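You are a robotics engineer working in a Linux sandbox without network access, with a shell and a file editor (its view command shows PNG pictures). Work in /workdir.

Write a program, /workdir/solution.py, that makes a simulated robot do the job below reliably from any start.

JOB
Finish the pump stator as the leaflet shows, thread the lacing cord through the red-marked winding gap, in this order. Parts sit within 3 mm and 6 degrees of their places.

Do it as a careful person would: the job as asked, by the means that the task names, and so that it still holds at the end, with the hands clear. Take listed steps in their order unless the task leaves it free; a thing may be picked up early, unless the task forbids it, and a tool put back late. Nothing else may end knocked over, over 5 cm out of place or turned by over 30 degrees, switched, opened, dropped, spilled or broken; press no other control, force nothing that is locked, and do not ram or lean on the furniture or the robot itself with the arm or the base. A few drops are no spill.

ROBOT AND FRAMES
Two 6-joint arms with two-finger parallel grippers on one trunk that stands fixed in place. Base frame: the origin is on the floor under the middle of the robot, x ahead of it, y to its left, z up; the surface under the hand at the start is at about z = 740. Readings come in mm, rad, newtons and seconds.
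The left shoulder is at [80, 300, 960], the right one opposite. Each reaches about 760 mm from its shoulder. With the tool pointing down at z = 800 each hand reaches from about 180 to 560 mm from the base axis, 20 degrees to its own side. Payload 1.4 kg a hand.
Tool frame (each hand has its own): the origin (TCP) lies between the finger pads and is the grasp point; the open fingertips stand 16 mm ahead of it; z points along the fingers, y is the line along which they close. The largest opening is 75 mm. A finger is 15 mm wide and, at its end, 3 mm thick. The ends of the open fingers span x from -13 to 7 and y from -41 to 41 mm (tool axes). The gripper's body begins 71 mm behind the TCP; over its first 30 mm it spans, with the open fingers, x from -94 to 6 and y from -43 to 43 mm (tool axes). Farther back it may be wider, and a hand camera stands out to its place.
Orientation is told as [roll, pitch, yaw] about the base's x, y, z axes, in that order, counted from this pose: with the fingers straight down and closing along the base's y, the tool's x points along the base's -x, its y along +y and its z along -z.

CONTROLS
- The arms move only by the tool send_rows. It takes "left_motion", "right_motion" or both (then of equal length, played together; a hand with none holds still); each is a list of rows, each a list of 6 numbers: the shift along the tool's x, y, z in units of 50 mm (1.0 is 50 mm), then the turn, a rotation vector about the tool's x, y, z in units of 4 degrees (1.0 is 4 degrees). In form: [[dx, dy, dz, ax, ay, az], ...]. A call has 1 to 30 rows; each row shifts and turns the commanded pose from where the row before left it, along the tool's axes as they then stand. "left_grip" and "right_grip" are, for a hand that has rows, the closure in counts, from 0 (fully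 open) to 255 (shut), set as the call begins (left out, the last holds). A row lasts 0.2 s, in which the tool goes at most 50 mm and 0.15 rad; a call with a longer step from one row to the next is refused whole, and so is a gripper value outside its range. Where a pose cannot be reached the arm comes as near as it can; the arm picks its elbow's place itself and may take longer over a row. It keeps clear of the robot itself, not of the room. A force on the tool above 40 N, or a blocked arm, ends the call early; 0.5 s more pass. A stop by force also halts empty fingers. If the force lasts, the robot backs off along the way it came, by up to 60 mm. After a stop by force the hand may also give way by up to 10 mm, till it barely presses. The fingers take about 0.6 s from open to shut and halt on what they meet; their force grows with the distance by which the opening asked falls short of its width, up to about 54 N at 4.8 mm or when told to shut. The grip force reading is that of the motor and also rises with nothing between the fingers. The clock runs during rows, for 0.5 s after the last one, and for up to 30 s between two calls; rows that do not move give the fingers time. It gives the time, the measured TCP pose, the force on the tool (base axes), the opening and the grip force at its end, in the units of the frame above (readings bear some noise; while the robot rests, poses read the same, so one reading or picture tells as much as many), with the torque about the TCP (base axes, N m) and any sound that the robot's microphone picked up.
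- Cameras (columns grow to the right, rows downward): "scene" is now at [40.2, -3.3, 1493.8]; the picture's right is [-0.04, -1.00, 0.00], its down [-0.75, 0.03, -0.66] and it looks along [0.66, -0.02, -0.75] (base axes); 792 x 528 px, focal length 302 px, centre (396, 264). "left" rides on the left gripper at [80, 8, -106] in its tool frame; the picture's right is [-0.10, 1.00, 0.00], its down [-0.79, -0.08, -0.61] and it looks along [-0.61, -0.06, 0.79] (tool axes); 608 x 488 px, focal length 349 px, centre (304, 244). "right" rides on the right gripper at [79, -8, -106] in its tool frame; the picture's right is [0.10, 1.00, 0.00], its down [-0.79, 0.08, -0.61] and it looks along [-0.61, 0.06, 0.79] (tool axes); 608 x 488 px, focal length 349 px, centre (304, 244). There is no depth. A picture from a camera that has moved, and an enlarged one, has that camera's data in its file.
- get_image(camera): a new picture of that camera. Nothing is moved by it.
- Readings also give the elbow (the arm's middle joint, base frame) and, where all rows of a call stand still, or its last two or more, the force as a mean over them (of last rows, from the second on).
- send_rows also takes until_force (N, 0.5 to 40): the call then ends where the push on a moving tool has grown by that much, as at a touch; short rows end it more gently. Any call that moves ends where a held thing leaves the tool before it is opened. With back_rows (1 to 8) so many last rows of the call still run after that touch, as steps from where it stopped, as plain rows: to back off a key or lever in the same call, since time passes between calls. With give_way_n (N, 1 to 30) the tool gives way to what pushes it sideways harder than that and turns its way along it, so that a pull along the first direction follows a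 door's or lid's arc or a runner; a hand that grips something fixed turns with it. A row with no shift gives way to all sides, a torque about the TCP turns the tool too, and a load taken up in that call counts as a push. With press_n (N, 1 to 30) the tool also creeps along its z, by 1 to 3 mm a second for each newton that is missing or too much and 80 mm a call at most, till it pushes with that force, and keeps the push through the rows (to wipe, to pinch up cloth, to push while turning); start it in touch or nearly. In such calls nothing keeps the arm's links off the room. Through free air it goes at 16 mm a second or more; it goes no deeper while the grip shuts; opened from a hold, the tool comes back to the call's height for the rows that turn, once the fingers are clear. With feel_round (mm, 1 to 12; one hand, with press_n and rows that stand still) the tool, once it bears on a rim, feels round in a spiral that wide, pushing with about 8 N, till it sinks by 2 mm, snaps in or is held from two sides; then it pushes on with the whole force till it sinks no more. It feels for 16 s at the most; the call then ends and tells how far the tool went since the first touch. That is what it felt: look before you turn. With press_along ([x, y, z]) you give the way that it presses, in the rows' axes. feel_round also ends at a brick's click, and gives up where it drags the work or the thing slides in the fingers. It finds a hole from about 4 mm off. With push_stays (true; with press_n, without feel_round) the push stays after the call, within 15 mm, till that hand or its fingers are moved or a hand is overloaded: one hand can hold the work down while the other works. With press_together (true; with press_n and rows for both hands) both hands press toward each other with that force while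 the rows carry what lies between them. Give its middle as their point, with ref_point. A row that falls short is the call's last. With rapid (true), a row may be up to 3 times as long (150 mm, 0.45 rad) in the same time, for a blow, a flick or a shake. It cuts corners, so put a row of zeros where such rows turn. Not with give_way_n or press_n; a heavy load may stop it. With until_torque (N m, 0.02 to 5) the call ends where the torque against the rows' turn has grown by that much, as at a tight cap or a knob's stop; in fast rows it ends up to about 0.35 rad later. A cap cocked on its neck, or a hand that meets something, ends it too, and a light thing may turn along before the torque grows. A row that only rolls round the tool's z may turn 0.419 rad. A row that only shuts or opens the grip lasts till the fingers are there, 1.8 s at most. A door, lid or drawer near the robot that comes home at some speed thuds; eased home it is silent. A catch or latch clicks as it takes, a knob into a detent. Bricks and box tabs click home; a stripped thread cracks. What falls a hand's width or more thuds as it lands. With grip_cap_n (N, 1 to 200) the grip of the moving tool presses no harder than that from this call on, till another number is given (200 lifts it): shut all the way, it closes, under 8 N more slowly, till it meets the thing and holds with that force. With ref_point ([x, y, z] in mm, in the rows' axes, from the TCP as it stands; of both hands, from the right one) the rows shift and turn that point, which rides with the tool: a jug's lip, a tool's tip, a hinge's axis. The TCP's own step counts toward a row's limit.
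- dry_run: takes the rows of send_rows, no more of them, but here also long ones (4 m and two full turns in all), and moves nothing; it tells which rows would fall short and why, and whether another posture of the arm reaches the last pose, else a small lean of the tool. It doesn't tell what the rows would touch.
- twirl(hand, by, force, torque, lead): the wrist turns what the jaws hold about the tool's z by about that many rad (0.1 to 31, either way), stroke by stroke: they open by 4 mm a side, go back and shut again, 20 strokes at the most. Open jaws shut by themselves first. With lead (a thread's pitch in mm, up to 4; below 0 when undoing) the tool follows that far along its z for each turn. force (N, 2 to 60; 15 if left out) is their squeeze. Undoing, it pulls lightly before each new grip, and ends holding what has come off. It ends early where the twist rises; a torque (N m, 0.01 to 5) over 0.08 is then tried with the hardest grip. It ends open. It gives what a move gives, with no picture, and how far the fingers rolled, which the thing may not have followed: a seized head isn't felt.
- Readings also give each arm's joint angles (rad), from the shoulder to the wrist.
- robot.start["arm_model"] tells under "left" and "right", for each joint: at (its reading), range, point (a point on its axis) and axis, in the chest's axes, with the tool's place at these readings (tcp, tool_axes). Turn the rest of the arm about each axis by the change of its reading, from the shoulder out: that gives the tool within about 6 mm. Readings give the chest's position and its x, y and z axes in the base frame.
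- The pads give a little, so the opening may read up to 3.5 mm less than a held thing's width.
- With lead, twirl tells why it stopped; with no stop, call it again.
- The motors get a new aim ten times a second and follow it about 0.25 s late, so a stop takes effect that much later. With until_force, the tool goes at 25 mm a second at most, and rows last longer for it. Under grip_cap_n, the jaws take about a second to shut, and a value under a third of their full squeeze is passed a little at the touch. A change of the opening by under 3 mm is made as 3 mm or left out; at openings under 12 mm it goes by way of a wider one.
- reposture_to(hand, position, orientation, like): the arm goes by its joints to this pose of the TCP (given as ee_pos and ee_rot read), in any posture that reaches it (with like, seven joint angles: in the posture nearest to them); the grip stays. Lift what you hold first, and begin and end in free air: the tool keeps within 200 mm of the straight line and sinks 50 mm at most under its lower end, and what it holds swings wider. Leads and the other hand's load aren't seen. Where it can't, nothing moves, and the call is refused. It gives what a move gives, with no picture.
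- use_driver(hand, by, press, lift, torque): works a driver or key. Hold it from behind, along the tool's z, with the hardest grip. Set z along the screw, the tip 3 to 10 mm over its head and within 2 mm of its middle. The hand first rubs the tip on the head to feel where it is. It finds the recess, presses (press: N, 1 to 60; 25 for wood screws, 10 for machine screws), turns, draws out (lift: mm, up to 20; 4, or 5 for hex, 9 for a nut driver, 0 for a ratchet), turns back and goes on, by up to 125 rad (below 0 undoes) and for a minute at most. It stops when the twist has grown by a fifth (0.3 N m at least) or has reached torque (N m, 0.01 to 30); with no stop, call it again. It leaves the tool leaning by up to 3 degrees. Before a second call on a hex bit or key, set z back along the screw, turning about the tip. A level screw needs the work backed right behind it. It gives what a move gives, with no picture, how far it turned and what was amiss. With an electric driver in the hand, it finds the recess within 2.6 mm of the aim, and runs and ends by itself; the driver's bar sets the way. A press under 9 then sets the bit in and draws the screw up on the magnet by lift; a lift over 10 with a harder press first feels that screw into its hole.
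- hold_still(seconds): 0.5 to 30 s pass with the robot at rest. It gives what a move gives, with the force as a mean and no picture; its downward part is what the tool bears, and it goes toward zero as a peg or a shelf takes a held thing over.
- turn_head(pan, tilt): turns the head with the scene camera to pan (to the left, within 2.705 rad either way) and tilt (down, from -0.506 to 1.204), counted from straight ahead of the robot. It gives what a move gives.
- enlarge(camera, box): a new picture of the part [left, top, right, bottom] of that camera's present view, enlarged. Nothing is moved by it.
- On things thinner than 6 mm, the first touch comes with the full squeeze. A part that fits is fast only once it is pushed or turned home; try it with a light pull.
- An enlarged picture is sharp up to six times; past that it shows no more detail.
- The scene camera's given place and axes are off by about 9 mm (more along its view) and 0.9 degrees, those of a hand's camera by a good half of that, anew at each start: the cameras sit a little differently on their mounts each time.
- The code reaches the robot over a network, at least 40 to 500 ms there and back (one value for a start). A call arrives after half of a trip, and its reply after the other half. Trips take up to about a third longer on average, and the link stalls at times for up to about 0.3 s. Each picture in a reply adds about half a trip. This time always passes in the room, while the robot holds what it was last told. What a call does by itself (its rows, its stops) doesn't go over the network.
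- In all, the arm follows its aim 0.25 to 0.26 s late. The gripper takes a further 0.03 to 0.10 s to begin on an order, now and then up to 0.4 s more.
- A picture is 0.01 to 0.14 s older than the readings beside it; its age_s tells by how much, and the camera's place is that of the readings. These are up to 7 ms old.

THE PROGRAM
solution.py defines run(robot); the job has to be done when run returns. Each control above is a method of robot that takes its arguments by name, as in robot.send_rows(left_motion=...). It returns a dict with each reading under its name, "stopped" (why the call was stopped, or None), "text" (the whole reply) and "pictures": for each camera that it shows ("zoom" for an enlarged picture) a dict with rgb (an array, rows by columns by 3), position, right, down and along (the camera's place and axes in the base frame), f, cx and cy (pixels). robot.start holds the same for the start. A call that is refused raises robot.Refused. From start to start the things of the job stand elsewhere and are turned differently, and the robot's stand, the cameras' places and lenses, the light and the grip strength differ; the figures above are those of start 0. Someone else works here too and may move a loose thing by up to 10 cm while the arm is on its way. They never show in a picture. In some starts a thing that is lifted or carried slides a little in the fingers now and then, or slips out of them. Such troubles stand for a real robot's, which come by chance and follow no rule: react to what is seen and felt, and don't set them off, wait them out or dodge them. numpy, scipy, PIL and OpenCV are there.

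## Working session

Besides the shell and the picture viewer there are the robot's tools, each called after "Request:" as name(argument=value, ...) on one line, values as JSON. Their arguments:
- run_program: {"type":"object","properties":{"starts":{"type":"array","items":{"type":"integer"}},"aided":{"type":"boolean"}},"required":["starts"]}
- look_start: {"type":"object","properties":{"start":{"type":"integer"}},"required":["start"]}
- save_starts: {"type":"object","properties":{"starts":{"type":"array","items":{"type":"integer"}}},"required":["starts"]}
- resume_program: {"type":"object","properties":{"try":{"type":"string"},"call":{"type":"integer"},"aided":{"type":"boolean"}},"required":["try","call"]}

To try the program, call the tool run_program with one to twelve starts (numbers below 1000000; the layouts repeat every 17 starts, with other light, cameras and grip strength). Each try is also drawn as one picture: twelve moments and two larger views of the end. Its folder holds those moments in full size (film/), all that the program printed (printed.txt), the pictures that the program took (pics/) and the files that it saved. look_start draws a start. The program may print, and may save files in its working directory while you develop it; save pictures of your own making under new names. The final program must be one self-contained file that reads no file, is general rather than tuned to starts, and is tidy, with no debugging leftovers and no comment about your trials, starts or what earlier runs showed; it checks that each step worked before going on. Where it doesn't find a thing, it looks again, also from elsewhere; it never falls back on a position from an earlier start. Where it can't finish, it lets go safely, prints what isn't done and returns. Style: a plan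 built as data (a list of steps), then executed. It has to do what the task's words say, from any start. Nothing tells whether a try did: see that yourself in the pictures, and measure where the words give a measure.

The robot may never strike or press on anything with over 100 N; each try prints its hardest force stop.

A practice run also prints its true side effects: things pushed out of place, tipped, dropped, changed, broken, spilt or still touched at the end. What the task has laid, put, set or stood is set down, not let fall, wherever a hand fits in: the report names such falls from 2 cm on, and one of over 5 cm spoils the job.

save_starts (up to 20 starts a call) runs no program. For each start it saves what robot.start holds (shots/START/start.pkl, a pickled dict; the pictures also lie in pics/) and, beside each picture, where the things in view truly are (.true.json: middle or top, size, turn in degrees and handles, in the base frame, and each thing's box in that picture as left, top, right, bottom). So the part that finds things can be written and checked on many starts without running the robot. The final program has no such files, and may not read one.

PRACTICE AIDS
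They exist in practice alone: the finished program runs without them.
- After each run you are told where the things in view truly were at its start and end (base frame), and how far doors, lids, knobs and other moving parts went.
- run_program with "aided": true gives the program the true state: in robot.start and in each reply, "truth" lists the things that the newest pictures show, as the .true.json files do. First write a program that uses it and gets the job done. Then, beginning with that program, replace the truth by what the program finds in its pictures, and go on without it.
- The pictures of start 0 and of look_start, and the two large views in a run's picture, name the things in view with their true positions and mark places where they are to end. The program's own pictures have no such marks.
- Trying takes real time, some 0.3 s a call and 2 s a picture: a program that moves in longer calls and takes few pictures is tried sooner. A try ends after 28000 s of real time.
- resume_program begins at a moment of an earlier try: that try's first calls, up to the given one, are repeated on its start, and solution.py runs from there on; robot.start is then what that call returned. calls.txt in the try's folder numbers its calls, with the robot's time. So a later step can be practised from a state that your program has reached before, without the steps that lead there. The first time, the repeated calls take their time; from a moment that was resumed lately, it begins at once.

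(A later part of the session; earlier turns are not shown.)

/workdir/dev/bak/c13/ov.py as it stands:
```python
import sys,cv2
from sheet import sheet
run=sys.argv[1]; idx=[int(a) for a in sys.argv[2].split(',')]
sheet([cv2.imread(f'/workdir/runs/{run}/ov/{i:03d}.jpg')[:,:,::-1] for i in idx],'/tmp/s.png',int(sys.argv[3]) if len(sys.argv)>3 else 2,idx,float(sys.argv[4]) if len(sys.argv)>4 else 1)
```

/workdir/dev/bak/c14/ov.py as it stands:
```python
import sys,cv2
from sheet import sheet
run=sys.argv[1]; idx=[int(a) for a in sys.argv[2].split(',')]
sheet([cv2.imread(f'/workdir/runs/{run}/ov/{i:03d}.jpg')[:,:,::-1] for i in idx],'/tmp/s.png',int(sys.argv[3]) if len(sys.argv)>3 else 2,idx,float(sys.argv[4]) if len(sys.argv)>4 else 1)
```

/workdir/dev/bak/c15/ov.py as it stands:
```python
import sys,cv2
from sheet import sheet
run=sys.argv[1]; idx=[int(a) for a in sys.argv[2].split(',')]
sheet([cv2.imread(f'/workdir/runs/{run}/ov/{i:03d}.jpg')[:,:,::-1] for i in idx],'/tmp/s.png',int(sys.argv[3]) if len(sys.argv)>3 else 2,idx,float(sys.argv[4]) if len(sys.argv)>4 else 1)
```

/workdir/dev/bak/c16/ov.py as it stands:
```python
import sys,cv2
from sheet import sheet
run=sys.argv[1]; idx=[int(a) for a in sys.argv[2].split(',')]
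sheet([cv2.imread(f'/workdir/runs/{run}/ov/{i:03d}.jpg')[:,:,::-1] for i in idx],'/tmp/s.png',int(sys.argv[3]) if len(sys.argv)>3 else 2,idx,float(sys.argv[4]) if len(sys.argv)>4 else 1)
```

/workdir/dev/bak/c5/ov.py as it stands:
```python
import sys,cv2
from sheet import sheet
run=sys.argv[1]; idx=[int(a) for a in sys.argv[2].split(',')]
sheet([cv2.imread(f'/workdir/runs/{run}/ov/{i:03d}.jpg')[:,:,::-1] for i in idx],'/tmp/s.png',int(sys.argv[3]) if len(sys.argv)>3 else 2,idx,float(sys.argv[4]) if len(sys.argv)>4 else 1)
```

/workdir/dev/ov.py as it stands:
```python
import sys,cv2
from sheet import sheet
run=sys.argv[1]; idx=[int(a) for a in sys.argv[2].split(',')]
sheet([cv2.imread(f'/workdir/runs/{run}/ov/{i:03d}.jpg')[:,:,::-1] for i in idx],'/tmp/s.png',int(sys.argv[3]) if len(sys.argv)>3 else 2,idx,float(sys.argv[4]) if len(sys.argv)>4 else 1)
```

```bash
cd /workdir/dev; cat hands.py
```

```text
from grips import *

# ---------------------------------------------------------------- taking hold of parts


class Hands(Planner):
    DRIFT = np.diag(spread(0.8, 0.4) ** 2)
    SNUG = np.r_[1.2, 0.4, 1.2, np.radians([1, 2, 1])]
    SLID = np.r_[5, 0.4, 5, np.radians([1.5, 10, 1.5])]
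    LANDING = station(Stator.GAP - 20, 165, BENCH)[:3, 3]

    def settle(self, arm, goal, tolerance, tries=5):
        """Bring the tool to the goal by its readings, but no deeper than what it bears on."""
        moving = arm.glide(goal)
        for _ in range(tries):
            miss = twist_to(arm.tool, goal)[:3]
            log("  settle", miss, arm.force)
            miss[2] *= miss[2] > 0 or arm.force[2] < 3.5
            if not moving or np.linalg.norm(miss * (1, 1, 0.7)) < tolerance:
                break
            moving = arm.glide(shift(0.8 * miss) @ arm.aim)

    def lead(self, arm, carried, goal, way, step, force=3.5, steer=0.6):
        """Advance a pose that rides on the tool along this way to the goal; False if it bears on something first."""
        lag = max(arm.lag @ way, 0)
        for _ in range(30):
            here = arm.tool @ carried
            miss = twist_to(here, goal)
            ahead = miss[:3] @ way
            log("  lead", ahead, miss[:3] - ahead * way, "lag", arm.lag, arm.force)
            if ahead < 1.2:
                return True
            if -arm.force @ way > force or arm.lag @ way > lag + 12:
                break
            advance = min(ahead, max(ahead / 2, 2.5), step) * way + steer * (miss[:3] - ahead * way)
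            turning = steer * miss[3:] * (np.linalg.norm(miss[3:]) > np.radians(1))
            if not arm.glide(nudged(here, np.r_[advance, turning]) @ inv(here) @ arm.aim, pause=2):
                break
        return False

    def exposed(self, part):
        """Points along a part that are not sunk in a rack, the stator or a hand."""
        points = apply(part.T, part.spine(0, part.LENGTH))
        covered = self.solid_for(None, HERE, part)(points)
        return points if covered.all() else points[~covered]

    def look_at(self, arm, part, doubt, tries, wider=None):
        """Find a part in a hand's own picture, as that arm's readings place it; a poor fit is tried again with the wider doubt."""
        stray = np.sqrt(np.diag(doubt)[:3].max())
        view = self.screen(self.photo(arm, part.centre, part.LENGTH + 25 + 5 * stray), part)
        fit = locate(part, [view], part.T, doubt, tries)
        if fit.share < 0.7 and wider is not None:
            other = locate(part, [view], part.T, wider, 8)
            log("  wide", fit.share, "->", other.share, other.count, twist_to(part.T, other.T))
            fit = other if other.share > max(fit.share + 0.15, 0.75) else fit
        log("look", arm.name, part.NAME, fit.share, fit.count, twist_to(part.T, fit.T),
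            np.sqrt(np.diag(fit.covariance))[:3] if fit.count else None, view=view, items=[(part, fit.T)])
        return fit if fit.count >= 15 else Fit(part.T)

    def lookout(self, arm, part, tool, again):
        """A posture near this hold from which the part is seen from another side."""
        near = arm.joints_for(tool @ shift(-Z * self.BACK_OFF)) + self.chance.normal(0, 0.4 * again, 6)
        unwanted = np.array([unit(part.centre - (tool @ arm.mount)[:3, 3]), part.T[:3, 2]])
        others = [arm.partner.joints] if arm.partner.held else []
        alike = 0.8 if part.racked or others else 0.4

        def cost(sights, postures):
            return np.abs(postures - near) @ (2, 2, 1, 1, 1, 0.5) + 10 * np.maximum(np.abs(sights @ unwanted.T) - alike, 0).sum(1)

        try:
            return self.vantage(arm, self.exposed(part), part, cost, (0 if others else 15, 70), (170, 240), others)
        except Unreachable:
            return arm.joints_for(tool @ shift(-Z * self.BACK_OFF))

    def make_out(self, arm, part, hold, doubt, opening, demands=(0.72, 0.62, 0.52, 0.45)):
        """Look at a part from one place after another till the best fit meets the demand; gives it with its sight line, or None."""
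        sightings = []
        for again, demand in enumerate(demands):
            self.travel(arm, self.lookout(arm, part, part.T @ hold.T, again > 0), opening)
            fit = self.look_at(arm, part, np.diag(doubt ** 2) * (3 if again else 1), 24 if again else 8)
            sightings.append((fit, np.r_[unit(part.centre - arm.camera[:3, 3]), 0, 0, 0]))
            best = max(sightings, key=lambda sighting: sighting[0].share)
            if best[0].share > demand:
                return best
        return None

    def close_in(self, arm, part, hold, doubt):
        """Steer a hand to just short of its hold on a part, by its own pictures."""
        sighting = self.make_out(arm, part, hold, doubt, hold.opening)
        if not sighting:
            raise Trouble(f"the {part.NAME} is not to be seen in the other hand") if arm.partner.held else Lost(part)
        fit, sight = sighting
        if part.racked and not arm.partner.held:
            family = next(family for family in self.racks if isinstance(part, family))
            self.move_rack(family, apply(fit.T, part.middle) - part.centre, part)
        part.T, doubt = fit.T, fit.covariance + 3 * self.DRIFT
        self.travel(arm, arm.joints_for(part.T @ hold.T @ shift(-Z * self.BACK_OFF)))
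        # One picture leaves the distance in doubt, so that is settled from here before the fingers come near.
        fit = self.look_at(arm, part, doubt, 3, doubt + np.outer(sight, sight) * 11 ** 2)
        if fit.share > 0.7:
            part.T = nudged(part.T, sight * (twist_to(part.T, fit.T) @ sight))
        self.settle(arm, part.T @ hold.T @ shift(-Z * 14), 2.5)
        fit = self.look_at(arm, part, doubt, 3, doubt + np.outer(sight, sight) * 6 ** 2)
        if fit.share > 0.4:
            part.T = fit.T

    def grasp(self, arm, part, hold, doubt):
        """Shut the fingers on a part; the hands may still creep meanwhile, so the hold is read off afterward."""
        self.close_in(arm, part, hold, doubt)
        offered = inv(arm.partner.tool) @ part.T
        self.settle(arm, part.T @ hold.T, 1.2)
        log("closing", bool(arm.partner.held), twist_to(HERE, inv(part.T @ hold.T) @ arm.tool))
        shut = any(arm.rest(5 if hold.force > 8 else 14, opening=0, grip_cap_n=hold.force) for _ in range(2))
        astray = twist_to(HERE, inv((arm.partner.tool @ offered if arm.partner.held else part.T) @ hold.T) @ arm.tool)
        log("closed", arm.opening, astray, arm.force)
        if not shut or not -3.5 < arm.opening - hold.width < 2 or arm.opening < min(hold.width - 2, 0.7):
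            part.lost, part.misses = not (part.racked or arm.partner.held), part.misses + 1
            self.back_off(arm, hold.opening)
            raise Trouble(f"the fingers missed the {part.NAME}")
        arm.keep(part, Hold(hold.T @ nudged(HERE, astray * (1, 0, 1, 0, 1, 0)), hold.width))

    def back_off(self, arm, opening):
        arm.held = None
        arm.rest(4, opening=opening)
        arm.glide(arm.aim @ shift(-Z * (self.BACK_OFF + 10)))

    def move_rack(self, family, way, without):
        """Where one part of a rack proves to stand elsewhere, so does the rest of that rack."""
        way = way * (1, 1, 0)
        self.racks[family] = [(middle + way, half) for middle, half in self.racks[family]]
        for part in self.standing([without]):
            if isinstance(part, family) and part.racked and not part.seated:
                part.T = shift(way) @ part.T

    def slack(self, arm, doubt):
        """The covariance of the held part's pose for this doubt in the tool's frame."""
        lever = leverage(arm.tool, (arm.tool @ arm.in_hand)[:3, 3])
        return lever @ np.diag(doubt ** 2) @ lever.T

    def fit_held(self, arm, view, may_have_slid=True):
        """Find the held part in its own hand's picture; a fit that is too poor has no covariance."""
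        part, prior = arm.held, arm.tool @ arm.expected
        self.screen(view, part)
        log_held(self, arm, view, may_have_slid)
        fit = refine(part, [view], arm.tool @ arm.in_hand, self.slack(arm, self.SNUG), (8, 5, 3, 2), prior)
        if min(fit.share, fit.ends) < 0.7 and may_have_slid:
            other = locate(part, [view], prior, self.slack(arm, self.SLID), 8, 2)
            log("  wide", fit.share, fit.ends, "->", other.share, other.ends, other.count, twist_to(HERE, inv(prior) @ other.T))
            gain = other.share - fit.share + max(other.ends - fit.ends - 0.1, 0)
            if gain > 0.25 and other.share > 0.65 and other.count > 40:
                log("SLID")
                fit = other
                arm.keep(part, Hold(inv(fit.T) @ arm.tool, arm.hold.width))
        log("held", part.NAME, fit.share, fit.ends, fit.count, twist_to(HERE, inv(prior) @ fit.T), view=view, items=[(part, fit.T)])
        if fit.share < 0.3:
            return Fit(part.T)
        arm.in_hand, part.T = inv(arm.tool) @ fit.T, fit.T
        return fit

    def inspect(self, arm):
        """See how the held part sits in the fingers."""
        arm.held.T = arm.tool @ arm.in_hand
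        return self.fit_held(arm, self.photo(arm, arm.held.centre, arm.held.LENGTH + 40))

    def pick(self, chain):
        """Take a part up; where it doesn't show in the fingers, its place has to be empty."""
        (arm, hold), part = chain.links[0], chain.part
        doubt = np.r_[7, 7, 3.2, np.radians([2, 2, 2])] if part.racked else spread(3.5, 2)
        part.T = part.home = chain.start
        self.grasp(arm, part, hold, doubt)
        part.home, part.seated = part.T, False
        arm.glide(shift(Z * 40) @ arm.aim, 6)
        if self.inspect(arm).share < (0.6 if hold.width < 2 else 0.3):
            part.T = part.home
            if self.make_out(arm, part, hold, doubt, None, (0.72,)):
                arm.held = None
                raise Trouble(f"the fingers missed the {part.NAME}")
            part.T = arm.tool @ arm.in_hand

    def hand_over(self, chain):
        (giver, given), (taker, taken) = chain.links[:2]
        part = giver.held
        self.travel(giver, giver.joints_for(self.meeting(giver, given, taken)))
        self.inspect(giver)
        if giver.hold is given:
            checkpoint(self, "meeting")
            self.grasp(taker, part, taken, spread(4, 2))
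            self.back_off(giver, given.opening)
            self.inspect(taker)

    def sight_rests(self, view, trusted):
        """Make a hand camera's picture agree with the bodkin's rests, if it shows them; a trusted one tells where they are."""
        boxes = self.racks[Separator][-3:]
        origin, stray = shift(boxes[1][0]), 7 if trusted else 4
        rests = Rests([(middle - origin[:3, 3], half) for middle, half in boxes])
        view.screens = [lambda points: np.any([(np.abs(points - middle) < half - 0.3).all(1) for middle, half in self.boxes], 0)]
        fit = locate(rests, [view], origin, np.r_[stray, stray, 3, np.radians([0.5, 0.5, 1])], 12, 5)
        log("rests", fit.share, fit.count, twist_to(origin, fit.T), view=view, items=[(rests, fit.T)])
        if fit.share > 0.55 and fit.count > 60:
            way = twist_to(origin, fit.T)[:3] * (trusted, trusted, 0)
            self.move_rack(Separator, way, None)
            view.T = shift(way) @ origin @ inv(fit.T) @ view.T

    def hovering(self, part, T):
        """The gap between a part at this pose and what it would rest on."""
        return self.gap(np.insert(apply(T, part.spots), 3, 0, 1), [part])

    def set_down(self, arm, tools):
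        """Lower the held part onto the bench under the roomiest of these tool poses, and let go."""
        part = arm.held
        tools = [shift(Z * (BENCH + 15 - min(apply(T @ arm.in_hand, part.spots)[:, 2].min(), T[2, 3] - 16))) @ T for T in tools]
        tool = max(tools, key=lambda T: min(arm.spare(T), self.clearance(arm, arm.joints_for(T))))
        self.travel(arm, arm.joints_for(tool))
        self.lead(arm, HERE, shift(-Z * 25) @ tool, -Z, 4)
        part.T, part.lost = arm.tool @ arm.in_hand, True
        self.back_off(arm, arm.hold.opening)

    def put_away(self, arm):
        """Lay the held part on a free spot of the bench; one that bears on something is let go where it is."""
        if self.hovering(arm.held, arm.tool @ arm.in_hand) > 1:
            spots = itertools.product((-140, -180, -220), (0, 60, -60, 120, -120), (0, 40, -40))
            self.set_down(arm, [shift(x, y, 0) @ tool_axes(heading, 35) for x, y, heading in spots])
        else:
            self.back_off(arm, arm.hold.opening)

    def refit_lying(self, part, view, T, camera, doubt):
        """Fit a lying part, which another camera saw at T, trying all resting poses that look the same from there."""
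        centre, axis = apply(T, part.middle), T[:3, 2]
        sight = unit(centre - camera[:3, 3])
        hinge = unit(np.cross(sight, axis))
        poses = [shift(centre + sight * depth) @ headed(turn(hinge, angle)[:3, :3] @ axis) @ inv(headed(axis)) @ shift(-centre) @ T
                 for depth in np.arange(-15, 16, 3.0) for angle in range(-32, 33, 4)]
        covariance = np.diag(doubt ** 2)
        covariance[:3, :3] += np.outer(sight, sight) * 6 ** 2
        covariance[3:, 3:] += np.outer(hinge, hinge) * np.radians(10) ** 2
        lever = leverage(shift(centre), T[:3, 3])
        resting = [each for each in poses if abs(self.hovering(part, each)) < 1.9]
        return best_fit(part, [view], resting, 2.5 * doubt[0], T, lever @ covariance @ lever.T)

    def weigh(self, part, view, guesses, camera, doubt, demand):
        """The best of these rated poses, which that camera gave, after a fit to another picture that meets the demand."""
        fits = [(merit, self.refit_lying(part, view, T, camera, doubt)) for merit, T in guesses]
        rated = [(merit + fit.merit + part.favour(view, fit.T), fit.T) for merit, fit in fits if fit.share > demand and fit.count > 20]
        rated = sorted(rated, key=lambda guess: -guess[0])[:4]
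        log("study", [(round(m, 2), round(f.merit, 2), round(f.share, 2), apply(f.T, part.middle).round(1), f.T[2, :3].round(2)) for m, f in fits],
            view=view, items=[(part, rated[0][1])] if rated else [])
        if not rated:
            raise Lost(part)
        return rated

    def study(self, part, camera, strayed):
        """Find out from two sides how a lying part lies; that camera has told roughly where. One that has strayed must show clearly."""
        arm = self.nearest(part.centre)
        guesses, doubt = [(0, part.T @ S) for S in part.LOOKALIKES], spread(3, 3)
        for elevations, trusted in (((65, 85), True), ((25, 40), False)):
            def cost(sights, postures):
                return np.abs(postures - arm.joints).max(1) + 5 * np.abs(sights @ part.T[:3, 2])

            self.travel(arm, self.vantage(arm, self.exposed(part), part, cost, elevations, (170, 240)))
            view = self.photo(arm, part.centre, part.LENGTH + 70)
            self.sight_rests(view, trusted)
            guesses = self.weigh(part, self.screen(view, part), guesses, camera, doubt, 0.58 if strayed and trusted else 0.35)
            part.T, camera, doubt = guesses[0][1], view.T, spread(1.2, 1.2)
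        for _ in range(3):
            part.T = shift(-Z * np.clip(self.hovering(part, part.T), -1.2, 1.2)) @ part.T
        return part.T

    def find(self, part):
        """Search the bench for a lying part; one that lies nowhere may still stand in its rack."""
        part.lost = True
        for T, camera in itertools.islice(self.sightings(part), 8):
            with contextlib.suppress(Lost, Unreachable):
                part.T = self.study(type(part)(T), camera, np.hypot(*(apply(T, part.middle) - part.centre)[:2]) > 60)
                part.lost = part.racked = part.seated = False
                log_truth(part.NAME)
                return
        if not part.racked:
            raise Lost(part)
        part.T, part.lost = part.home, False

    def way_out(self, part):
        """The level way into the open for a lying part, or None if nothing stands close beside it."""
        def gap(way, distance, rise):
            return self.hovering(part, shift(way * distance + Z * rise) @ part.T)

        ways = unit(np.cross(Z, part.T[:3, 2])) * [[1], [-1]]
        if min(gap(way, distance, 2) for way in ways for distance in range(2, 23, 2)) > 0:
            return None
        return max(ways, key=lambda way: sum(gap(way, distance, 2 + distance / 4) for distance in range(2, 29, 2)))

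    def carry_out(self, chain, way):
        """Lift a part that is hemmed in and put it down in the open."""
        arm, hold = chain.links[0]
        self.pick(chain)
        self.set_down(arm, [shift(way * distance) @ chain.start @ hold.T for distance in (25, 30, 35)])

    def floor(self, points):
        """The height of the lowest among the tops that lie under these points."""
        tops = [np.where((np.abs(points - middle) < half)[:, :2].all(1), middle[2] + half[2], BENCH) for middle, half in self.boxes]
        return np.max(tops, 0).min()

    def cord_pinches(self, arm, part):
        """Look down on the cord that leaves a lying part; gives tool poses astride it, each with the length that would hang from it."""
        points = apply(part.T, part.spine(0, part.LENGTH + 15))
        self.travel(arm, self.vantage(arm, points, part, self.nearness(arm), (74, 86), (170, 240)))
        view = self.photo(arm, points.mean(0), part.LENGTH + 100)
        self.sight_rests(view, True)
        seen = locate(part, [self.screen(view, part)], part.T, spread(3, 1.5), 12).T
        frames = [shift(Z * (self.floor(apply(T, level_ring((7, 6), 0))) - BENCH)) @ T for T in part.cord(view, seen)]
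        log("cord", view=view, items=[(part, seen)] + [(Rests([(np.zeros(3), np.ones(3) * 1.1)]), T) for T in frames[::3]])
        return [(frames[k] @ tool_axes(heading, tilt) @ shift(1 - Gripper.FRONT, 0, -Gripper.TIP), part.LENGTH + 2 * k)
                for k in range(self.chance.integers(6, 14), len(frames)) for heading in (0, 180, 20, 200, -20, 160) for tilt in (8, 20, 35)]

    def hoisting(self, part):
        """An arm, its opening, and the poses of its tool that go astride the part's cord, lift it, and trail it down in the open."""
        nearest = self.nearest(part.centre)
        for arm in (nearest, nearest.partner):
            for opening, (tool, hang) in itertools.product((24, 18, 12), self.cord_pinches(arm, part)):
                tip, high = apply(tool, Z * Gripper.TIP), Z * (hang + 20)
                stops = [tip + Z * 45, tip, tip + Z * 20, part.centre + high, self.LANDING + high, self.LANDING - Y * (hang - 10) + Z * 12]
                stroke = np.array([shift(stop - tip) @ tool for stop in stops])
                if arm.spare(stroke).min() > 12 and all(self.room_at(arm, T, 1.4 * opening, part) > 0.5 for T in stroke):
                    log("tow", opening, hang, arm.name, tool[:3, 2], tool[:3, 1], tip)
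                    return arm, opening, stroke
        raise Trouble(f"no finger reaches the {part.NAME}")

    def hoist(self, part):
        """Pinch the cord of a part that no grip fits round, and carry the part into the open by it."""
        part.misses = 0
        arm, opening, (above, astride, *onward) = self.hoisting(part)
        self.travel(arm, arm.joints_for(above), opening)
        self.settle(arm, shift(Z * 25) @ astride, 2)
        self.lead(arm, HERE, shift(-Z * 8) @ astride, -Z, 4)
        log("astride", view=self.photo(arm, arm.tool[:3, 3], 140))
        arm.rest(5, opening=0, grip_cap_n=20)
        log("pinched", arm.opening, view=self.photo(arm, arm.tool[:3, 3], 140))
        part.T, part.lost = shift(self.LANDING - Y * part.LENGTH / 2 - part.centre) @ part.T, True
        for tool in onward:
            if not arm.glide(tool, 5):
                break
            log("towed", arm.opening, view=self.photo(arm, arm.tool[:3, 3] - Z * 40, 240))
        self.back_off(arm, opening)
```

```bash
cd /workdir/dev; cat lace.py; cat job.py
```

```text
from work import *

# ---------------------------------------------------------------- threading the cord


def bodkin_pose(tail, yaw, pitch):
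    """The bodkin with its tail here, turned from the gap's line by yaw and its point raised by pitch."""
    return shift(tail) @ turn(Z, Stator.GAP + yaw) @ turn(Y, 90 + pitch) @ shift(-Z * Bodkin.LENGTH)


class Lacer(Fitter):
    PULL = 22.0
    PUSHER = shift(Gripper.BACK[1][-1], 0, Gripper.TIP) @ inv(tool_axes(0, 54))
    WIDE, NARROW = 18.0, 8.0

    def push_on(self, seat):
        """Close the fingers loosely round the cord, and push the bodkin in by its tail as far as the stack's rim lets them."""
        arm, part = seat.arm, seat.part
        start = shift(part.tail * (1, 1, 0) + 3 * seat.out + Z * 2) @ turn(Z, Stator.GAP + 180) @ inv(self.PUSHER)
        if apart(arm.tool, start)[0] > 25:
            self.travel(arm, arm.joints_for(shift(Z * 20 + seat.out * 12) @ start), 16)
            self.sight_stator(self.photo(arm, part.tail, 150), 12)
        self.settle(arm, seat.over(start, 11), 2)
        self.lead(arm, HERE, start, -seat.out, 3, seat.FORCE)
        log("pinch", view=self.photo(arm.partner, part.tail, 120))
        arm.rest(4, opening=2.6)
        log("cord", arm.opening)
        goal = station(Stator.GAP, Stator.OUTSIDE - 3.5, 3) @ turn(Z, 180)
        self.lead(arm, self.PUSHER, goal, -seat.out, 4, seat.FORCE, 0.4)
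        log("pushed", view=self.photo(arm.partner, part.centre, 120))
        arm.rest(4, opening=12)
        arm.glide(seat.over(arm.aim, 8), 5, 0)
        arm.glide(shift(Z * 35 + seat.out * 12) @ arm.aim, 8, 0)

    def bore_poses(self, seat):
        """The tool's poses in the bore, as near the gap as its fingers get when they are wide and when they are narrow."""
        arm = seat.arm
        for tilt in range(22, 48, 2):
            tools = [station(Stator.GAP, radius, -3) @ tool_axes(180, tilt) @ shift(-Gripper.FRONT, 0, -Gripper.TIP)
                     for radius in range(29, 8, -1)]
            poses = [next((tool for tool in tools if self.room_at(arm, tool, opening, seat.part) > gap), None)
                     for opening, gap in ((self.WIDE, 1.2), (self.NARROW, -1.0))]
            if poses[0] is not None and arm.spare(poses[0]) > 8:
                log("bore", tilt, [apply(T, (7, 0, 16)) @ seat.out for T in poses], arm.spare(poses[0]))
                return poses
        raise Trouble("the bodkin's point can't be reached")

    def look_over(self, seat, tool):
        """From over the ring, find how far the bodkin still stands out of the gap; a point that is off its line is pushed back."""
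        arm = seat.arm
        for _ in range(5):
            self.travel(arm, arm.joints_for(shift(Z * 55 + seat.out * 40) @ tool), self.WIDE)
            self.sight_stator(self.photo(arm, Z * 15 + seat.out * 25, 170), 12)
            self.examine(seat, [arm.partner] * 3)
            push = seat.remedy(seat.part)
            if not push:
                return seat.offset(seat.part.T)[0]
            self.nudge(seat, *push)
        raise Trouble("the bodkin's point stays off the gap's line")

    def take_point(self, seat, wide, narrow):
        """Grip the bodkin behind its taper, where it stands out into the bore."""
        arm, part = seat.arm, seat.part
        arm.glide(shift(Z * 52 + seat.out * 22) @ wide, pause=0)
        self.settle(arm, shift(Z * 3) @ wide @ shift(-Z * 18), 2.5)
        self.sight_stator(self.photo(arm, Z * 15 + seat.out * 25, 150), 4)
        self.lead(arm, HERE, wide, wide[:3, 2], 4, seat.FORCE)
        arm.rest(3, opening=self.NARROW)
        arm.glide(narrow @ inv(arm.tool) @ arm.aim, 2)
        log("astride", twist_to(narrow, arm.tool), arm.force, view=self.photo(arm, part.centre, 100))
        arm.rest(4, opening=0)
        log("closed", arm.opening, twist_to(narrow, arm.tool), arm.force, view=self.photo(arm, part.centre, 100))
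        if arm.opening < 1.2:
            arm.rest(3, opening=self.NARROW)
            arm.glide(shift(Z * 52 + seat.out * 22) @ wide, 8)
            return False
        part.T = shift(-Z * 5) @ seat.over(seat.T, seat.offset(part.T)[0])
        arm.keep(part, Hold(inv(part.T) @ arm.tool, arm.opening + 1.5))
        return True

    def change_ends(self, seat):
        """Bring the bodkin, let go in the gap, into the fingers by its point."""
        wide, narrow = self.bore_poses(seat)
        edge = apply(narrow, (Gripper.FRONT, 0, Gripper.TIP - 5)) @ seat.out
        tools = [seat.arm.tool, wide, shift(Z * 55 + seat.out * 40) @ wide]
        self.post(seat.arm, tools, apply(seat.T, seat.part.spine(*seat.part.SHOWN)), seat.part)
        for attempt in range(6):
            self.push_on(seat)
            bite = edge - (Stator.OUTSIDE - Bodkin.LENGTH + self.look_over(seat, wide))
            log("bite", bite)
            checkpoint(self, "pushed")
            if bite > 11 - 2 * attempt:
                if self.take_point(seat, wide, narrow):
                    return
                self.look_over(seat, wide)
        raise Trouble("the fingers keep missing the bodkin's point")

    def pull(self, arm, goal):
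        """Take the held bodkin to this pose, making up for what the arm trails by."""
        if not arm.held:
            raise Trouble("the bodkin has slipped from the fingers")
        if not arm.glide(shift(np.clip(arm.lag, -6, 6)) @ goal @ inv(arm.in_hand), 4.5, until_force=self.PULL):
            raise Trouble(f"the cord would not run: {arm.stopped}")
        arm.held.T = arm.tool @ arm.in_hand
        log("pulled", arm.held.tail, arm.force, arm.opening, view=self.photo(None, (arm.held.tail + (-50, -50, 0)) / 2, 260))
        log_truth("bodkin")

    def resting_way(self, arm):
        """The held bodkin's way down to a free spot, on the side away from the separators and past the gap if it can be."""
        out, options = station(Stator.GAP)[:3, 0], []
        for angle, radius, yaw in itertools.product(range(150, 240, 10), range(110, 170, 10), range(-45, 76, 15)):
            tail = station(angle, radius, BENCH + 2)[:3, 3]
            way = np.array([bodkin_pose(tail + Z * height, yaw, pitch) for height, pitch in ((215, 20), (120, 14), (60, 8), (18, 4))])
            if arm.spare(way @ inv(arm.in_hand)).min() > 15:
                options.append((max(tail @ out, 45) + radius + abs(yaw) / 5, len(options), way))
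        for _, _, way in sorted(options):
            if all(self.clearance(arm, joints) > 12 for joints in arm.joints_for(way @ inv(arm.in_hand))):
                return way
        raise Trouble("there is no place to lay the bodkin")

    def draw_out(self, seat):
        """Take the bodkin by its point and draw it into the bore, raising the point as the tail comes clear of the ring."""
        if not seat.part.seated:
            self.fit(seat)
        if not seat.arm.held:
            self.change_ends(seat)
        self.park(seat.arm.partner)
        for radius, height, pitch in ((58, 6, 5), (44, 8, 14), (26, 9, 24)):
            if seat.part.tail @ seat.out > radius:
                self.pull(seat.arm, bodkin_pose(seat.out * radius + Z * height, 0, pitch))
        if seat.part.tail @ seat.out > Stator.BORE - 5:
            raise Trouble("the bodkin sticks in the gap")
        seat.part.seated = False

    def draw_through(self, seat):
        """Lift the bodkin out of the bore, and on till the cord's slack has come through the gap."""
        arm = seat.arm
        tops = [bodkin_pose(seat.out * radius + Z * 200, 0, pitch) for radius in (70, 35) for pitch in (30, 20, 40)]
        if seat.part.tail[2] < 40:
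            self.pull(arm, bodkin_pose(seat.out * 26 + Z * 50, 0, 26))
        self.pull(arm, max(tops, key=lambda top: min(arm.spare(top @ inv(arm.in_hand)), 30)))
        checkpoint(self, "drawn")

    def lay_down(self, seat):
        arm = seat.arm
        if arm.held:
            for goal in self.resting_way(arm):
                self.pull(arm, goal)
            self.lead(arm, arm.in_hand, shift(-Z * 26) @ goal, -Z, 3)
            seat.part.T = shift(-Z * 18) @ goal
            self.back_off(arm, 20)
from lace import *

# ---------------------------------------------------------------- the job


class Job(Lacer):
    KIT = {BlueSleeve: 1, YellowSleeve: 1, RedSleeve: 1, Separator: 3, Wedge: 6}
    TRIES = 6

    def find_cameras(self):
        """Raise the arms out of the head's view, and find each hand's camera on its mount."""
        for arm in self.arms:
            found = self.find_mount(arm)
            arm.follow(arm.swing(arm.told, self.parked(arm)))
            for roll in (0, 0.5, -0.5, 1, -1):
                if not found:
                    rolled = self.parked(arm) + (0, 0, 0, 0, 0, roll)
                    arm.follow(arm.swing(arm.told, rolled) + [rolled] * 2)
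                    found = self.find_mount(arm)
            if not found:
                raise Trouble(f"the {arm.name} camera can't make out its fingers")

    def face_stator(self):
        if not self.find_stator():
            for pan, tilt in itertools.product((0, 0.35, -0.35), (0.85, 0.65)):
                self.robot.turn_head(pan=pan, tilt=tilt)
                if self.find_stator():
                    return
            raise Trouble("the stator is not to be seen")

    def find_parts(self):
        self.survey(self.KIT)
        self.parts.append(Bodkin(shift(self.racks[Separator][-3][0] + Z * 14) @ turn(Z, 90) @ Bodkin.lying()))

    def find_bodkin(self):
        self.find(next(part for part in self.parts if isinstance(part, Bodkin)))

    def clear_hands(self):
        for arm in self.arms:
            self.park(arm)

    def recover(self, trouble):
        """Get the hands free after a step has gone wrong; a part that slipped out at its seat may have gone in."""
        if isinstance(trouble, Lost):
            trouble.part.lost = not trouble.part.seated
            for arm in self.arms:
                if arm.held is trouble.part:
                    arm.held = None
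        for arm in self.arms:
            if not (arm.held and isinstance(arm.held, Bodkin) and arm.held.seated):
                self.withdraw(arm)

    def give_up(self, trouble):
        for action in (functools.partial(self.recover, trouble), lambda: self.holder and self.put_away(self.holder), self.clear_hands):
            with contextlib.suppress(Trouble, self.robot.Refused):
                action()

    def attempt(self, step):
        """Carry out a step, anew after each trouble; gives the last trouble if it could not be done."""
        trouble = None
        for _ in range(self.TRIES):
            try:
                if trouble:
                    self.recover(trouble)
                return step.action(self, *step.arguments)
            except (Trouble, ArithmeticError, LookupError, ValueError, self.robot.Refused) as error:
                trouble = error
                log("TROUBLE", trouble, traceback.format_exc(), view=self.photo(None, np.array([-60, -60, -50.0]), 450) if hasattr(self, "head") else None)
                checkpoint(self, "trouble")
        return trouble


Step = collections.namedtuple("Step", "name action arguments", defaults=((),))


def plan(job):
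    gap = Gap()
    seats = [*map(Slot, Stator.OPEN_SLOTS[::-1]), *map(Pocket, Stator.POCKETS), *map(Lead, (RedSleeve, YellowSleeve, BlueSleeve))]
    return [Step("finding the hands' cameras", Job.find_cameras),
            Step("finding the stator", Job.face_stator),
            *(Step(f"measuring the {arm.name} arm", Job.calibrate, (arm,)) for arm in job.arms),
            Step("finding the parts", Job.find_parts),
            *(Step(seat.name, Job.fit, (seat,)) for seat in seats),
            Step("finding the bodkin", Job.find_bodkin),
            Step(gap.name, Job.fit, (gap,)),
            Step("drawing the bodkin out of the gap", Job.draw_out, (gap,)),
            Step("drawing the cord through", Job.draw_through, (gap,)),
            Step("laying the bodkin down", Job.lay_down, (gap,)),
            Step("clearing the hands", Job.clear_hands)]


def run(robot):
    job = Job(robot)
    steps = plan(job)
    for index, step in enumerate(steps):
        trouble = job.attempt(step)
        if trouble:
            job.give_up(trouble)
            print(f"Stopped because {trouble}. Not done: {'; '.join(step.name for step in steps[index:])}.")
            return
    print("The stator is finished and the cord is threaded.")
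```

```bash
cd /workdir; grep -vE "^ *[0-9]+ c[0-9]+ t[0-9]+   " runs/053_start305/log.txt | cut -c1-170 | sed -n '20,140p'
```

```text
   37 c16 t39 CHECKPOINT 16 step 3 
   37 c16 t39 route [0, 1] 2.43 14 25 
   41 c17 t46 route [0, 1] 4.21 14 25 
   46 c19 t52 stator right 0.69 412 [-4.71 -6.3  -3.96  1.14  2.9   2.62] [ov8]
   46 c19 t52 route [0, 1] 2.63 14 25 
   52 c21 t59 stator right 0.60 380 [ 1.35  4.43  1.21 -0.    0.12  0.21] [ov9]
   52 c21 t59 route [0, 1] 2.11 14 25 
   60 c24 t69 stator right 0.75 554 [ 2.05 -0.66  0.74  0.46  0.18  0.24] [ov10]
   61 c24 t69 route [0, 1] 2.32 14 25 
   68 c27 t81 stator right 0.80 468 [-0.67  0.98  1.84  0.4   0.25  0.11] [ov11]
   68 c27 t81 ===== 4 finding the parts cpu 20 MB 147 
   68 c27 t81 CHECKPOINT 27 step 4 
   68 c27 t81 route [0, 1] 0.34 14 25 
   70 c28 t83 route [0, 1] 3.35 14 25 
   73 c30 t88 blue sleeve [((0.05), ([  4., 425., -75.])), ((0.04), ([ -8., 410., -75.]))] 
   73 c30 t88 yellow sleeve [] 
   73 c30 t88 red sleeve [((0.2), ([-49., 320., -75.])), ((0.2), ([-48., 141., -75.])), ((0.16), ([-49., 212., -75.])), ((0.15), ([-48., 285., -75.])), ((0.15), ([-48., 2
   73 c30 t88 phase separator [] 
   73 c30 t88 slot wedge [((0.69), ([-50., 211., -87.])), ((0.67), ([-50., 283., -87.])), ((0.66), ([-50., 139., -87.])), ((0.64), ([-49., 319., -87.])), ((0.63), ([-50.,
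   74 c31 t88 blue sleeve [((0.59), ([ -69., -389.,  -75.])), ((0.1), ([ -79., -213.,  -75.])), ((0.06), ([ -89., -194.,  -75.])), ((0.05), ([  4., 425., -75.])), ((0.05)
   74 c31 t88 yellow sleeve [((0.06), ([ -66., -382.,  -75.]))] 
   74 c31 t88 red sleeve [((0.2), ([-49., 320., -75.])), ((0.2), ([-48., 141., -75.])), ((0.16), ([-49., 212., -75.])), ((0.15), ([-48., 285., -75.])), ((0.15), ([-48., 2
   74 c31 t88 phase separator [((0.57), ([ -68., -245.,  -83.])), ((0.57), ([ -68., -292.,  -83.])), ((0.57), ([ -68., -340.,  -83.])), ((0.54), ([ -68., -340.,  -83.])),
   75 c31 t88 slot wedge [((0.69), ([-50., 211., -87.])), ((0.67), ([-50., 283., -87.])), ((0.66), ([-50., 139., -87.])), ((0.64), ([-49., 319., -87.])), ((0.63), ([-50.,
   76 c32 t88 blue sleeve [((0.75), ([ -69., -389.,  -75.])), ((0.73), ([ -69., -389.,  -75.])), ((0.59), ([ -69., -389.,  -75.])), ((0.1), ([ -79., -213.,  -75.])), ((0.
   76 c32 t88 yellow sleeve [((0.56), ([ -69., -463.,  -75.])), ((0.16), ([ -75., -459.,  -75.])), ((0.07), ([ -65., -383.,  -75.])), ((0.06), ([ -66., -382.,  -75.])), (
   76 c32 t88 red sleeve [((0.72), ([ -69., -426.,  -75.])), ((0.2), ([-49., 320., -75.])), ((0.2), ([-48., 141., -75.])), ((0.16), ([-49., 212., -75.])), ((0.15), ([-48.
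   76 c32 t88 phase separator [((0.57), ([ -68., -245.,  -83.])), ((0.57), ([ -68., -292.,  -83.])), ((0.57), ([ -68., -293.,  -83.])), ((0.57), ([ -68., -340.,  -83.])),
   76 c32 t88 slot wedge [((0.69), ([-50., 211., -87.])), ((0.67), ([-50., 283., -87.])), ((0.66), ([-50., 139., -87.])), ((0.64), ([-49., 319., -87.])), ((0.63), ([-50.,
   76 c32 t88 ===== 17 finding the bodkin cpu 21 MB 147 
   76 c32 t88 CHECKPOINT 32 step 17 
   77 c33 t88 lying lacing bodkin [((0.44), (0.63), ([ -55., -151.,  -89.]), ([ 0.01, -1.  ,  0.  ])), ((0.3), (0.46), ([ -54., -151.,  -89.]), ([-0.02, -1.  , -0.  ])), 
   78 c33 t88 vantage left 1.00 1 [-30.32   5.42 212.94] 
   78 c33 t88 route [0, 26, 1] 4.51 14 25 
   83 c35 t98 rests 0.80 112 [-4.04 -6.45  2.52  0.01 -0.02 -0.14] [ov13]
   91 c35 t98 study [(0, (0.7), (0.88), ([ -55.9, -154.6,  -93. ]), ([-0.07, -1.  ,  0.03])), (0, (0.51), (0.62), ([ -57.3, -153.6,  -86.6]), ([-1.  ,  0.  ,  0.01])), (0
   91 c35 t98 vantage left 0.78 41 [-145.03    6.7   110.31] 
   91 c35 t98 route [0, 1] 2.26 14 25 
   97 c37 t108 rests 0.74 170 [ 1.55  1.02  1.73 -0.1  -0.19  0.32] [ov15]
   98 c37 t108 study [((1.0), (0.72), (0.87), ([ -56.1, -154.8,  -92.6]), ([-0.07, -1.  , -0.  ])), ((1.0), (0.74), (0.9), ([ -56.1, -154.8,  -92.6]), ([ 0.07,  1.  , -0.
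   98 c37 t108 TRUTH lacing bodkin [ -52. -151.  -93.] t90 y-90 
   98 c37 t108 ===== 18 bodkin in the marked gap cpu 31 MB 161 
   98 c37 t108 CHECKPOINT 37 step 18 
  165 c37 t108 vantage right 0.30 41 [  8.65 -64.42 228.8 ] 
  167 c37 t108 route [0, 61, 43, 1] 5.50 14 25 
  187 c39 t147 route [0, 1] 3.24 14 25 
  190 c41 t151 rests 0.85 172 [ 1.86  4.22 -0.59 -0.06  0.03  0.37] [ov17]
  191 c41 t151 cord [ov18]
  195 c41 t151 tow 12 110.00 right [ 0.57 -0.04 -0.82] [0.07 1.   0.  ] [ -88.54 -193.66  -90.06] 
  195 c41 t151 route [0, 1] 2.26 14 25 
  210 c53 t174 astride [ov19]
  214 c55 t176 pinched 0.00 [ov20]
  218 c57 t179 towed 0.00 [ov21]
  228 c59 t185 towed 0.00 [ov22]
  237 c61 t191 towed 0.00 [ov23]
  250 c64 t199 towed 0.00 [ov24]
  255 c66 t202 TEXT ["right hand out of reach, approached as far as the arm can: row 4 (row 4: the arm would meet the robot's body; short by 4.0 mm and 0.0 rad)"] 
  255 c66 t202 route [0, 1] 5.03 -3.81 25 
  259 c68 t207 lying lacing bodkin [((0.47), (0.68), ([-138., -121.,  -89.]), ([ 0.09, -1.  , -0.  ])), ((0.41), (0.6), ([-139., -121.,  -89.]), ([ 0.09, -1.  , -0.  ])),
  260 c68 t207 vantage left 1.00 1 [-40.67  -4.08 234.09] 
  260 c68 t207 route [0, 20, 1] 4.10 14 25 
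  265 c70 t214 rests 0.86 152 [-2.51 -3.25  1.72 -0.   -0.11 -0.03] [ov26]
  269 c70 t214 study [(0, (0.62), (0.67), ([-140.5, -122.9,  -93.8]), ([ 1.  , -0.03,  0.06])), (0, (0.69), (0.79), ([-141.4, -121.8,  -85.5]), ([ 0.04, -1.  ,  0.03])), 
  269 c70 t214 vantage left 1.00 1 [-145.76   -2.87   97.97] 
  270 c70 t214 route [0, 1] 1.70 13.90 25 
  275 c72 t222 rests 0.80 179 [ 2.71  1.33  2.18 -0.08 -0.1   0.09] [ov28]
  277 c72 t222 study [((1.02), (0.82), (0.96), ([-140.6, -122.4,  -93.7]), ([-1.  ,  0.03,  0.  ])), ((0.99), (0.5), (0.56), ([-140.4, -122.4,  -93.6]), ([-0.04,  1.  ,  
  277 c72 t222 TRUTH lacing bodkin [-137. -120.  -94.] t180 y-85 
  292 c72 t222 chain 16.50 [('right', 112)] 15.00 
  292 c72 t222 vantage right 0.98 5 [-112.85  -58.29  122.88] 
  294 c72 t222 route [0, 38, 1] 5.98 13.90 25 
  305 c73 t243 route [0, 1] 4.31 14 25 
  309 c75 t248 look right lacing bodkin 0.81 122 [ 3.07  3.14 -3.31 -0.42 -0.48  0.13] [0.93 0.43 1.08] [ov30]
  309 c75 t248 route [0, 1] 1.11 9.66 25 
  312 c77 t253 look right lacing bodkin 0.55 44 [-0.54 -0.12  0.08  0.46  0.03  0.19] [0.28 1.36 0.43] [ov31]
  317 c80 t256 look right lacing bodkin 0.38 46 [-0.85 -0.16  0.3  -0.08  0.01 -0.09] [0.33 1.35 0.85] [ov32]
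  324 c84 t262 closing False [-1.28 -0.57 -0.65  0.19 -0.13 -0.2 ] 
  327 c85 t264 closed 3.40 [-1.04  2.48 -0.53 -0.47 -0.19  0.26] [-1.23 -0.96  1.63] 
  333 c87 t267 held lacing bodkin 0.15 0.09 7 [ 0.02 -0.12  0.04 -0.   -0.01 -0.14] [ov33]
  333 c87 t267 vantage right 1.00 1 [-86.26 -43.99 184.87] 
  334 c87 t267 route [0, 1] 1.33 14 25 
  345 c89 t272 look right lacing bodkin 0.00 0 [ 0.  0.  0. -0. -0.  0.] None [ov34]
  345 c89 t272 chain 4.50 [('right', 204)] 15.00 
  345 c89 t272 route [0, 1] 0.98 14 25 
  355 c90 t278 CHECKPOINT 90 approach 
  355 c90 t278 vantage left 1.00 1 [-103.94  188.09  225.09] 
  355 c90 t278 route [0, 1] 1.65 14 25 
  364 c92 t280 stator left 0.70 449 [-4.44 -2.85 -1.41  0.2   0.37 -0.47] [ov35]
  368 c93 t280 stator right 0.89 75 [-0.64  0.4  -1.85 -0.08  0.13  0.21] [ov36]
  371 c94 t280 stator left 0.72 419 [-0.23  0.23  0.36  0.03  0.03  0.01] [ov37]
  371 c94 t280 held lacing bodkin 0.46 0.19 21 [-0.07 -0.33  0.02 -0.04 -0.02 -0.35] [ov38]
  371 c94 t280 watched 0.96 53 [ 0.86 -0.47  2.39  0.45 -0.64 -0.04] [ov39]
  386 c100 t290 stator right 0.77 86 [ 0.89 -0.66  0.52 -0.19  0.15  0.1 ] [ov40]
  388 c101 t290 stator left 0.66 131 [-0.29  0.15  0.08 -0.15 -0.16 -0.12] [ov41]
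  388 c101 t290 held lacing bodkin 0.55 0.33 23 [-0.86 -0.44 -0.16 -0.11  0.32 -0.39] [ov42]
  388 c101 t290 watched 0.93 93 [ 0.47 -1.29  1.03  0.02  0.38 -0.35] [ov43]
  397 c105 t295 stator right 0.82 94 [ 0.46 -0.5   0.23 -0.15  0.19  0.18] [ov44]
  399 c106 t295 stator left 0.67 132 [-0.11  0.23  0.38 -0.09 -0.13  0.05] [ov45]
  399 c106 t295 held lacing bodkin 0.44 0.34 19 [-0.66 -0.36 -0.1  -0.05  0.08 -0.35] [ov46]
  399 c106 t295 watched 0.89 89 [ 0.1  -1.02  1.47  0.56 -0.09 -0.12] [ov47]
  399 c106 t295 AT 3.86 [-0.54  0.54  0.47] 
  399 c106 t295 CHECKPOINT 106 mouth 
  410 c111 t301 stator right 0.77 103 [ 0.54 -0.56 -0.23 -0.1   0.23  0.15] [ov48]
  412 c112 t301 stator left 0.68 133 [-0.11  0.04  0.08 -0.01 -0.15  0.12] [ov49]
  412 c112 t301 held lacing bodkin 0.57 0.26 24 [ 0.18 -0.14  0.06 -0.05 -0.03 -0.12] [ov50]
  412 c112 t301 watched 0.94 67 [-0.58 -1.05  0.43 -0.17  0.59  0.02] [ov51]
  412 c112 t301 ENTRY True -7.43 [-0.22  0.22  0.61] 
  428 c119 t311 CHECKPOINT 119 release 
  429 c120 t311 stator right 0.70 119 [-0.49  0.54  0.82 -0.12  0.26  0.12] [ov52]
  431 c121 t311 stator left 0.70 151 [-0.09  0.22  0.25 -0.01  0.02 -0.01] [ov53]
  431 c121 t311 held lacing bodkin 0.72 0.30 29 [-1.48 -0.23 -0.32 -0.15  1.01 -0.09] [ov54]
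  431 c121 t311 watched 0.83 40 [-0.68  0.15 -0.35 -0.49  0.53  0.63] [ov55]
  431 c121 t311 RELEASE True ((14.172992097919776), ([-0.07,  0.07,  0.35])) 
  436 c123 t316 CHECKPOINT 123 placed 
  437 c124 t316 stator left 0.69 300 [ 0.06 -0.17 -0.43 -0.06  0.    0.13] [ov56]
  438 c125 t316 stator right 0.88 99 [-0.15 -0.51  0.12 -0.07  0.04  0.01] [ov57]
  450 c125 t316 SEATED 0.42 79 [ 4.82  0.58 14.13  0.43 -0.3  -0.02] 
  450 c125 t316 examine left [ov58]
  450 c125 t316 examine right [ov59]
  450 c125 t316 TRUTH lbo a-135.0 r59.4 z1 t180 y-135 
  450 c125 t316 vantage left 1.00 1 [ -2.45 215.12 136.16] 
```

```bash
cd /workdir; grep -vE "^ *[0-9]+ c[0-9]+ t[0-9]+   " runs/053_start305/log.txt | cut -c1-170 | sed -n '141,260p' | grep -vE "route|CHECKP|stator"; grep TEXT runs/053_*/log.txt | cut -c1-260; cd dev; ./py ov.py 053_start305 18,19,20,21,22,23,24,25 4 0.75
```

```text
  476 c129 t335 SEATED 0.32 42 [  4.81  -0.35  16.7   -0.22   0.26 179.99] 
  476 c129 t335 examine left [ov63]
  476 c129 t335 examine right [ov64]
  476 c129 t335 TRUTH lbo a-135.0 r59.4 z1 t180 y-135 
  476 c129 t335 vantage right 0.99 3 [  58.68 -159.54  173.04] 
  502 c133 t353 SEATED 0.86 102 [ 5.04  0.33 12.55  0.35 -0.03  0.02] 
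  502 c133 t353 examine left [ov68]
  502 c133 t353 examine right [ov69]
  502 c133 t353 TRUTH lbo a-135.0 r59.4 z1 t180 y-135 
  502 c133 t353 ===== 19 drawing the bodkin out of the gap cpu 157 MB 171 
  503 c133 t353 bore 32 [(22.0), (26.999999999999996)] 10.06 
  503 c133 t353 vantage left 0.99 3 [ 97.81 237.03 162.59] 
  524 c144 t386 pinch [ov72]
  526 c145 t387 cord 2.90 
  537 c151 t393 pushed [ov73]
  560 c158 t401 SEATED 0.91 118 [ 4.89 -0.    6.85 -1.72 -0.    0.01] 
  560 c158 t401 examine left [ov77]
  560 c158 t401 examine right [ov78]
  560 c158 t401 TRUTH lbo a-134.2 r53.0 z1 t180 y-133 
  560 c158 t401 bite 5.80 
  575 c167 t427 pinch [ov80]
  577 c168 t429 cord 1.90 
  590 c176 t437 pushed [ov81]
  611 c183 t446 SEATED 0.86 108 [ 4.9  -2.4  -2.42 -3.9  -0.06  0.02] 
  611 c183 t446 examine left [ov85]
  611 c183 t446 examine right [ov86]
  611 c183 t446 TRUTH lbo a-135.0 r43.8 z1 t180 y-131 
  611 c183 t446 bite 15.07 
  630 c196 t474 astride [ 1.18  1.46 -1.83 -0.22 -0.24 -0.11] [4.75 4.43 0.07] [ov88]
  634 c198 t476 closed 3.60 [ 1.28  1.03 -1.36  0.11 -0.21 -0.01] [ 3.    2.91 -0.18] [ov89]
  649 c201 t484 pulled [-42.29 -42.05   4.48] [ 3.82  3.53 -0.23] 3.60 [ov90]
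  649 c201 t484 TRUTH lbo a-132.4 r31.1 z7 t175 y-135 
  653 c203 t486 pulled [-31.27 -32.63   7.93] [ 1.5   1.3  -0.46] 3.60 [ov91]
  653 c203 t486 TRUTH lbo a-130.6 r18.4 z15 t167 y-135 
  658 c205 t488 pulled [-18.18 -19.15  10.07] [ 2.18  2.25 -0.41] 3.60 [ov92]
  658 c205 t488 TRUTH lbo a-90.0 r2.0 z22 t157 y-135 
  658 c205 t488 ===== 20 drawing the cord through cpu 190 MB 171 
  665 c207 t492 pulled [-18.5  -17.48  48.86] [ 0.36  0.05 -0.82] 3.60 [ov93]
  665 c207 t492 TRUTH lbo a-90.0 r1.0 z62 t155 y-135 
  683 c210 t501 pulled [-49.71 -48.58 202.26] [ 2.06  1.47 -0.36] 3.60 [ov94]
  683 c210 t501 TRUTH lbo a-135.9 r46.0 z218 t150 y-135 
  683 c210 t501 ===== 21 laying the bodkin down cpu 190 MB 171 
  701 c213 t510 pulled [-131.32   46.7   128.16] [-1.96 -3.5  -0.46] 3.60 [ov95]
  701 c213 t510 TRUTH lacing bodkin [-112.   65.  138.] t160 y-135 
  713 c215 t516 pulled [-131.06   47.71   26.28] [-2.43 -3.68 -0.12] 3.60 [ov96]
  713 c215 t516 TRUTH lacing bodkin [-111.   67.   33.] t166 y-135 
  722 c217 t520 pulled [-131.56   48.87  -32.56] [-0.22  0.24  0.23] 3.60 [ov97]
  722 c217 t520 TRUTH lacing bodkin [-111.   68.  -29.] t172 y-135 
  730 c219 t524 pulled [-129.99   48.12  -75.52] [-2.83 -4.24  0.59] 3.60 [ov98]
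  730 c219 t524 TRUTH lacing bodkin [-109.   67.  -74.] t175 y-135 
  753 c231 t540 ===== 22 clearing the hands cpu 191 MB 171 
  762 c234 t551 end [ov99]
  762 c234 t551 TRUTH lacing bodkin [-107.   69.  -94.] t180 y-134 
runs/053_start203/log.txt:  255 c64 t210 TEXT ["right hand out of reach, approached as far as the arm can: row 4 (row 4: the arm would meet the robot's body; short by 4.0 mm and 0.0 rad)"] 
runs/053_start305/log.txt:  255 c66 t202 TEXT ["right hand out of reach, approached as far as the arm can: row 4 (row 4: the arm would meet the robot's body; short by 4.0 mm and 0.0 rad)"] 
```

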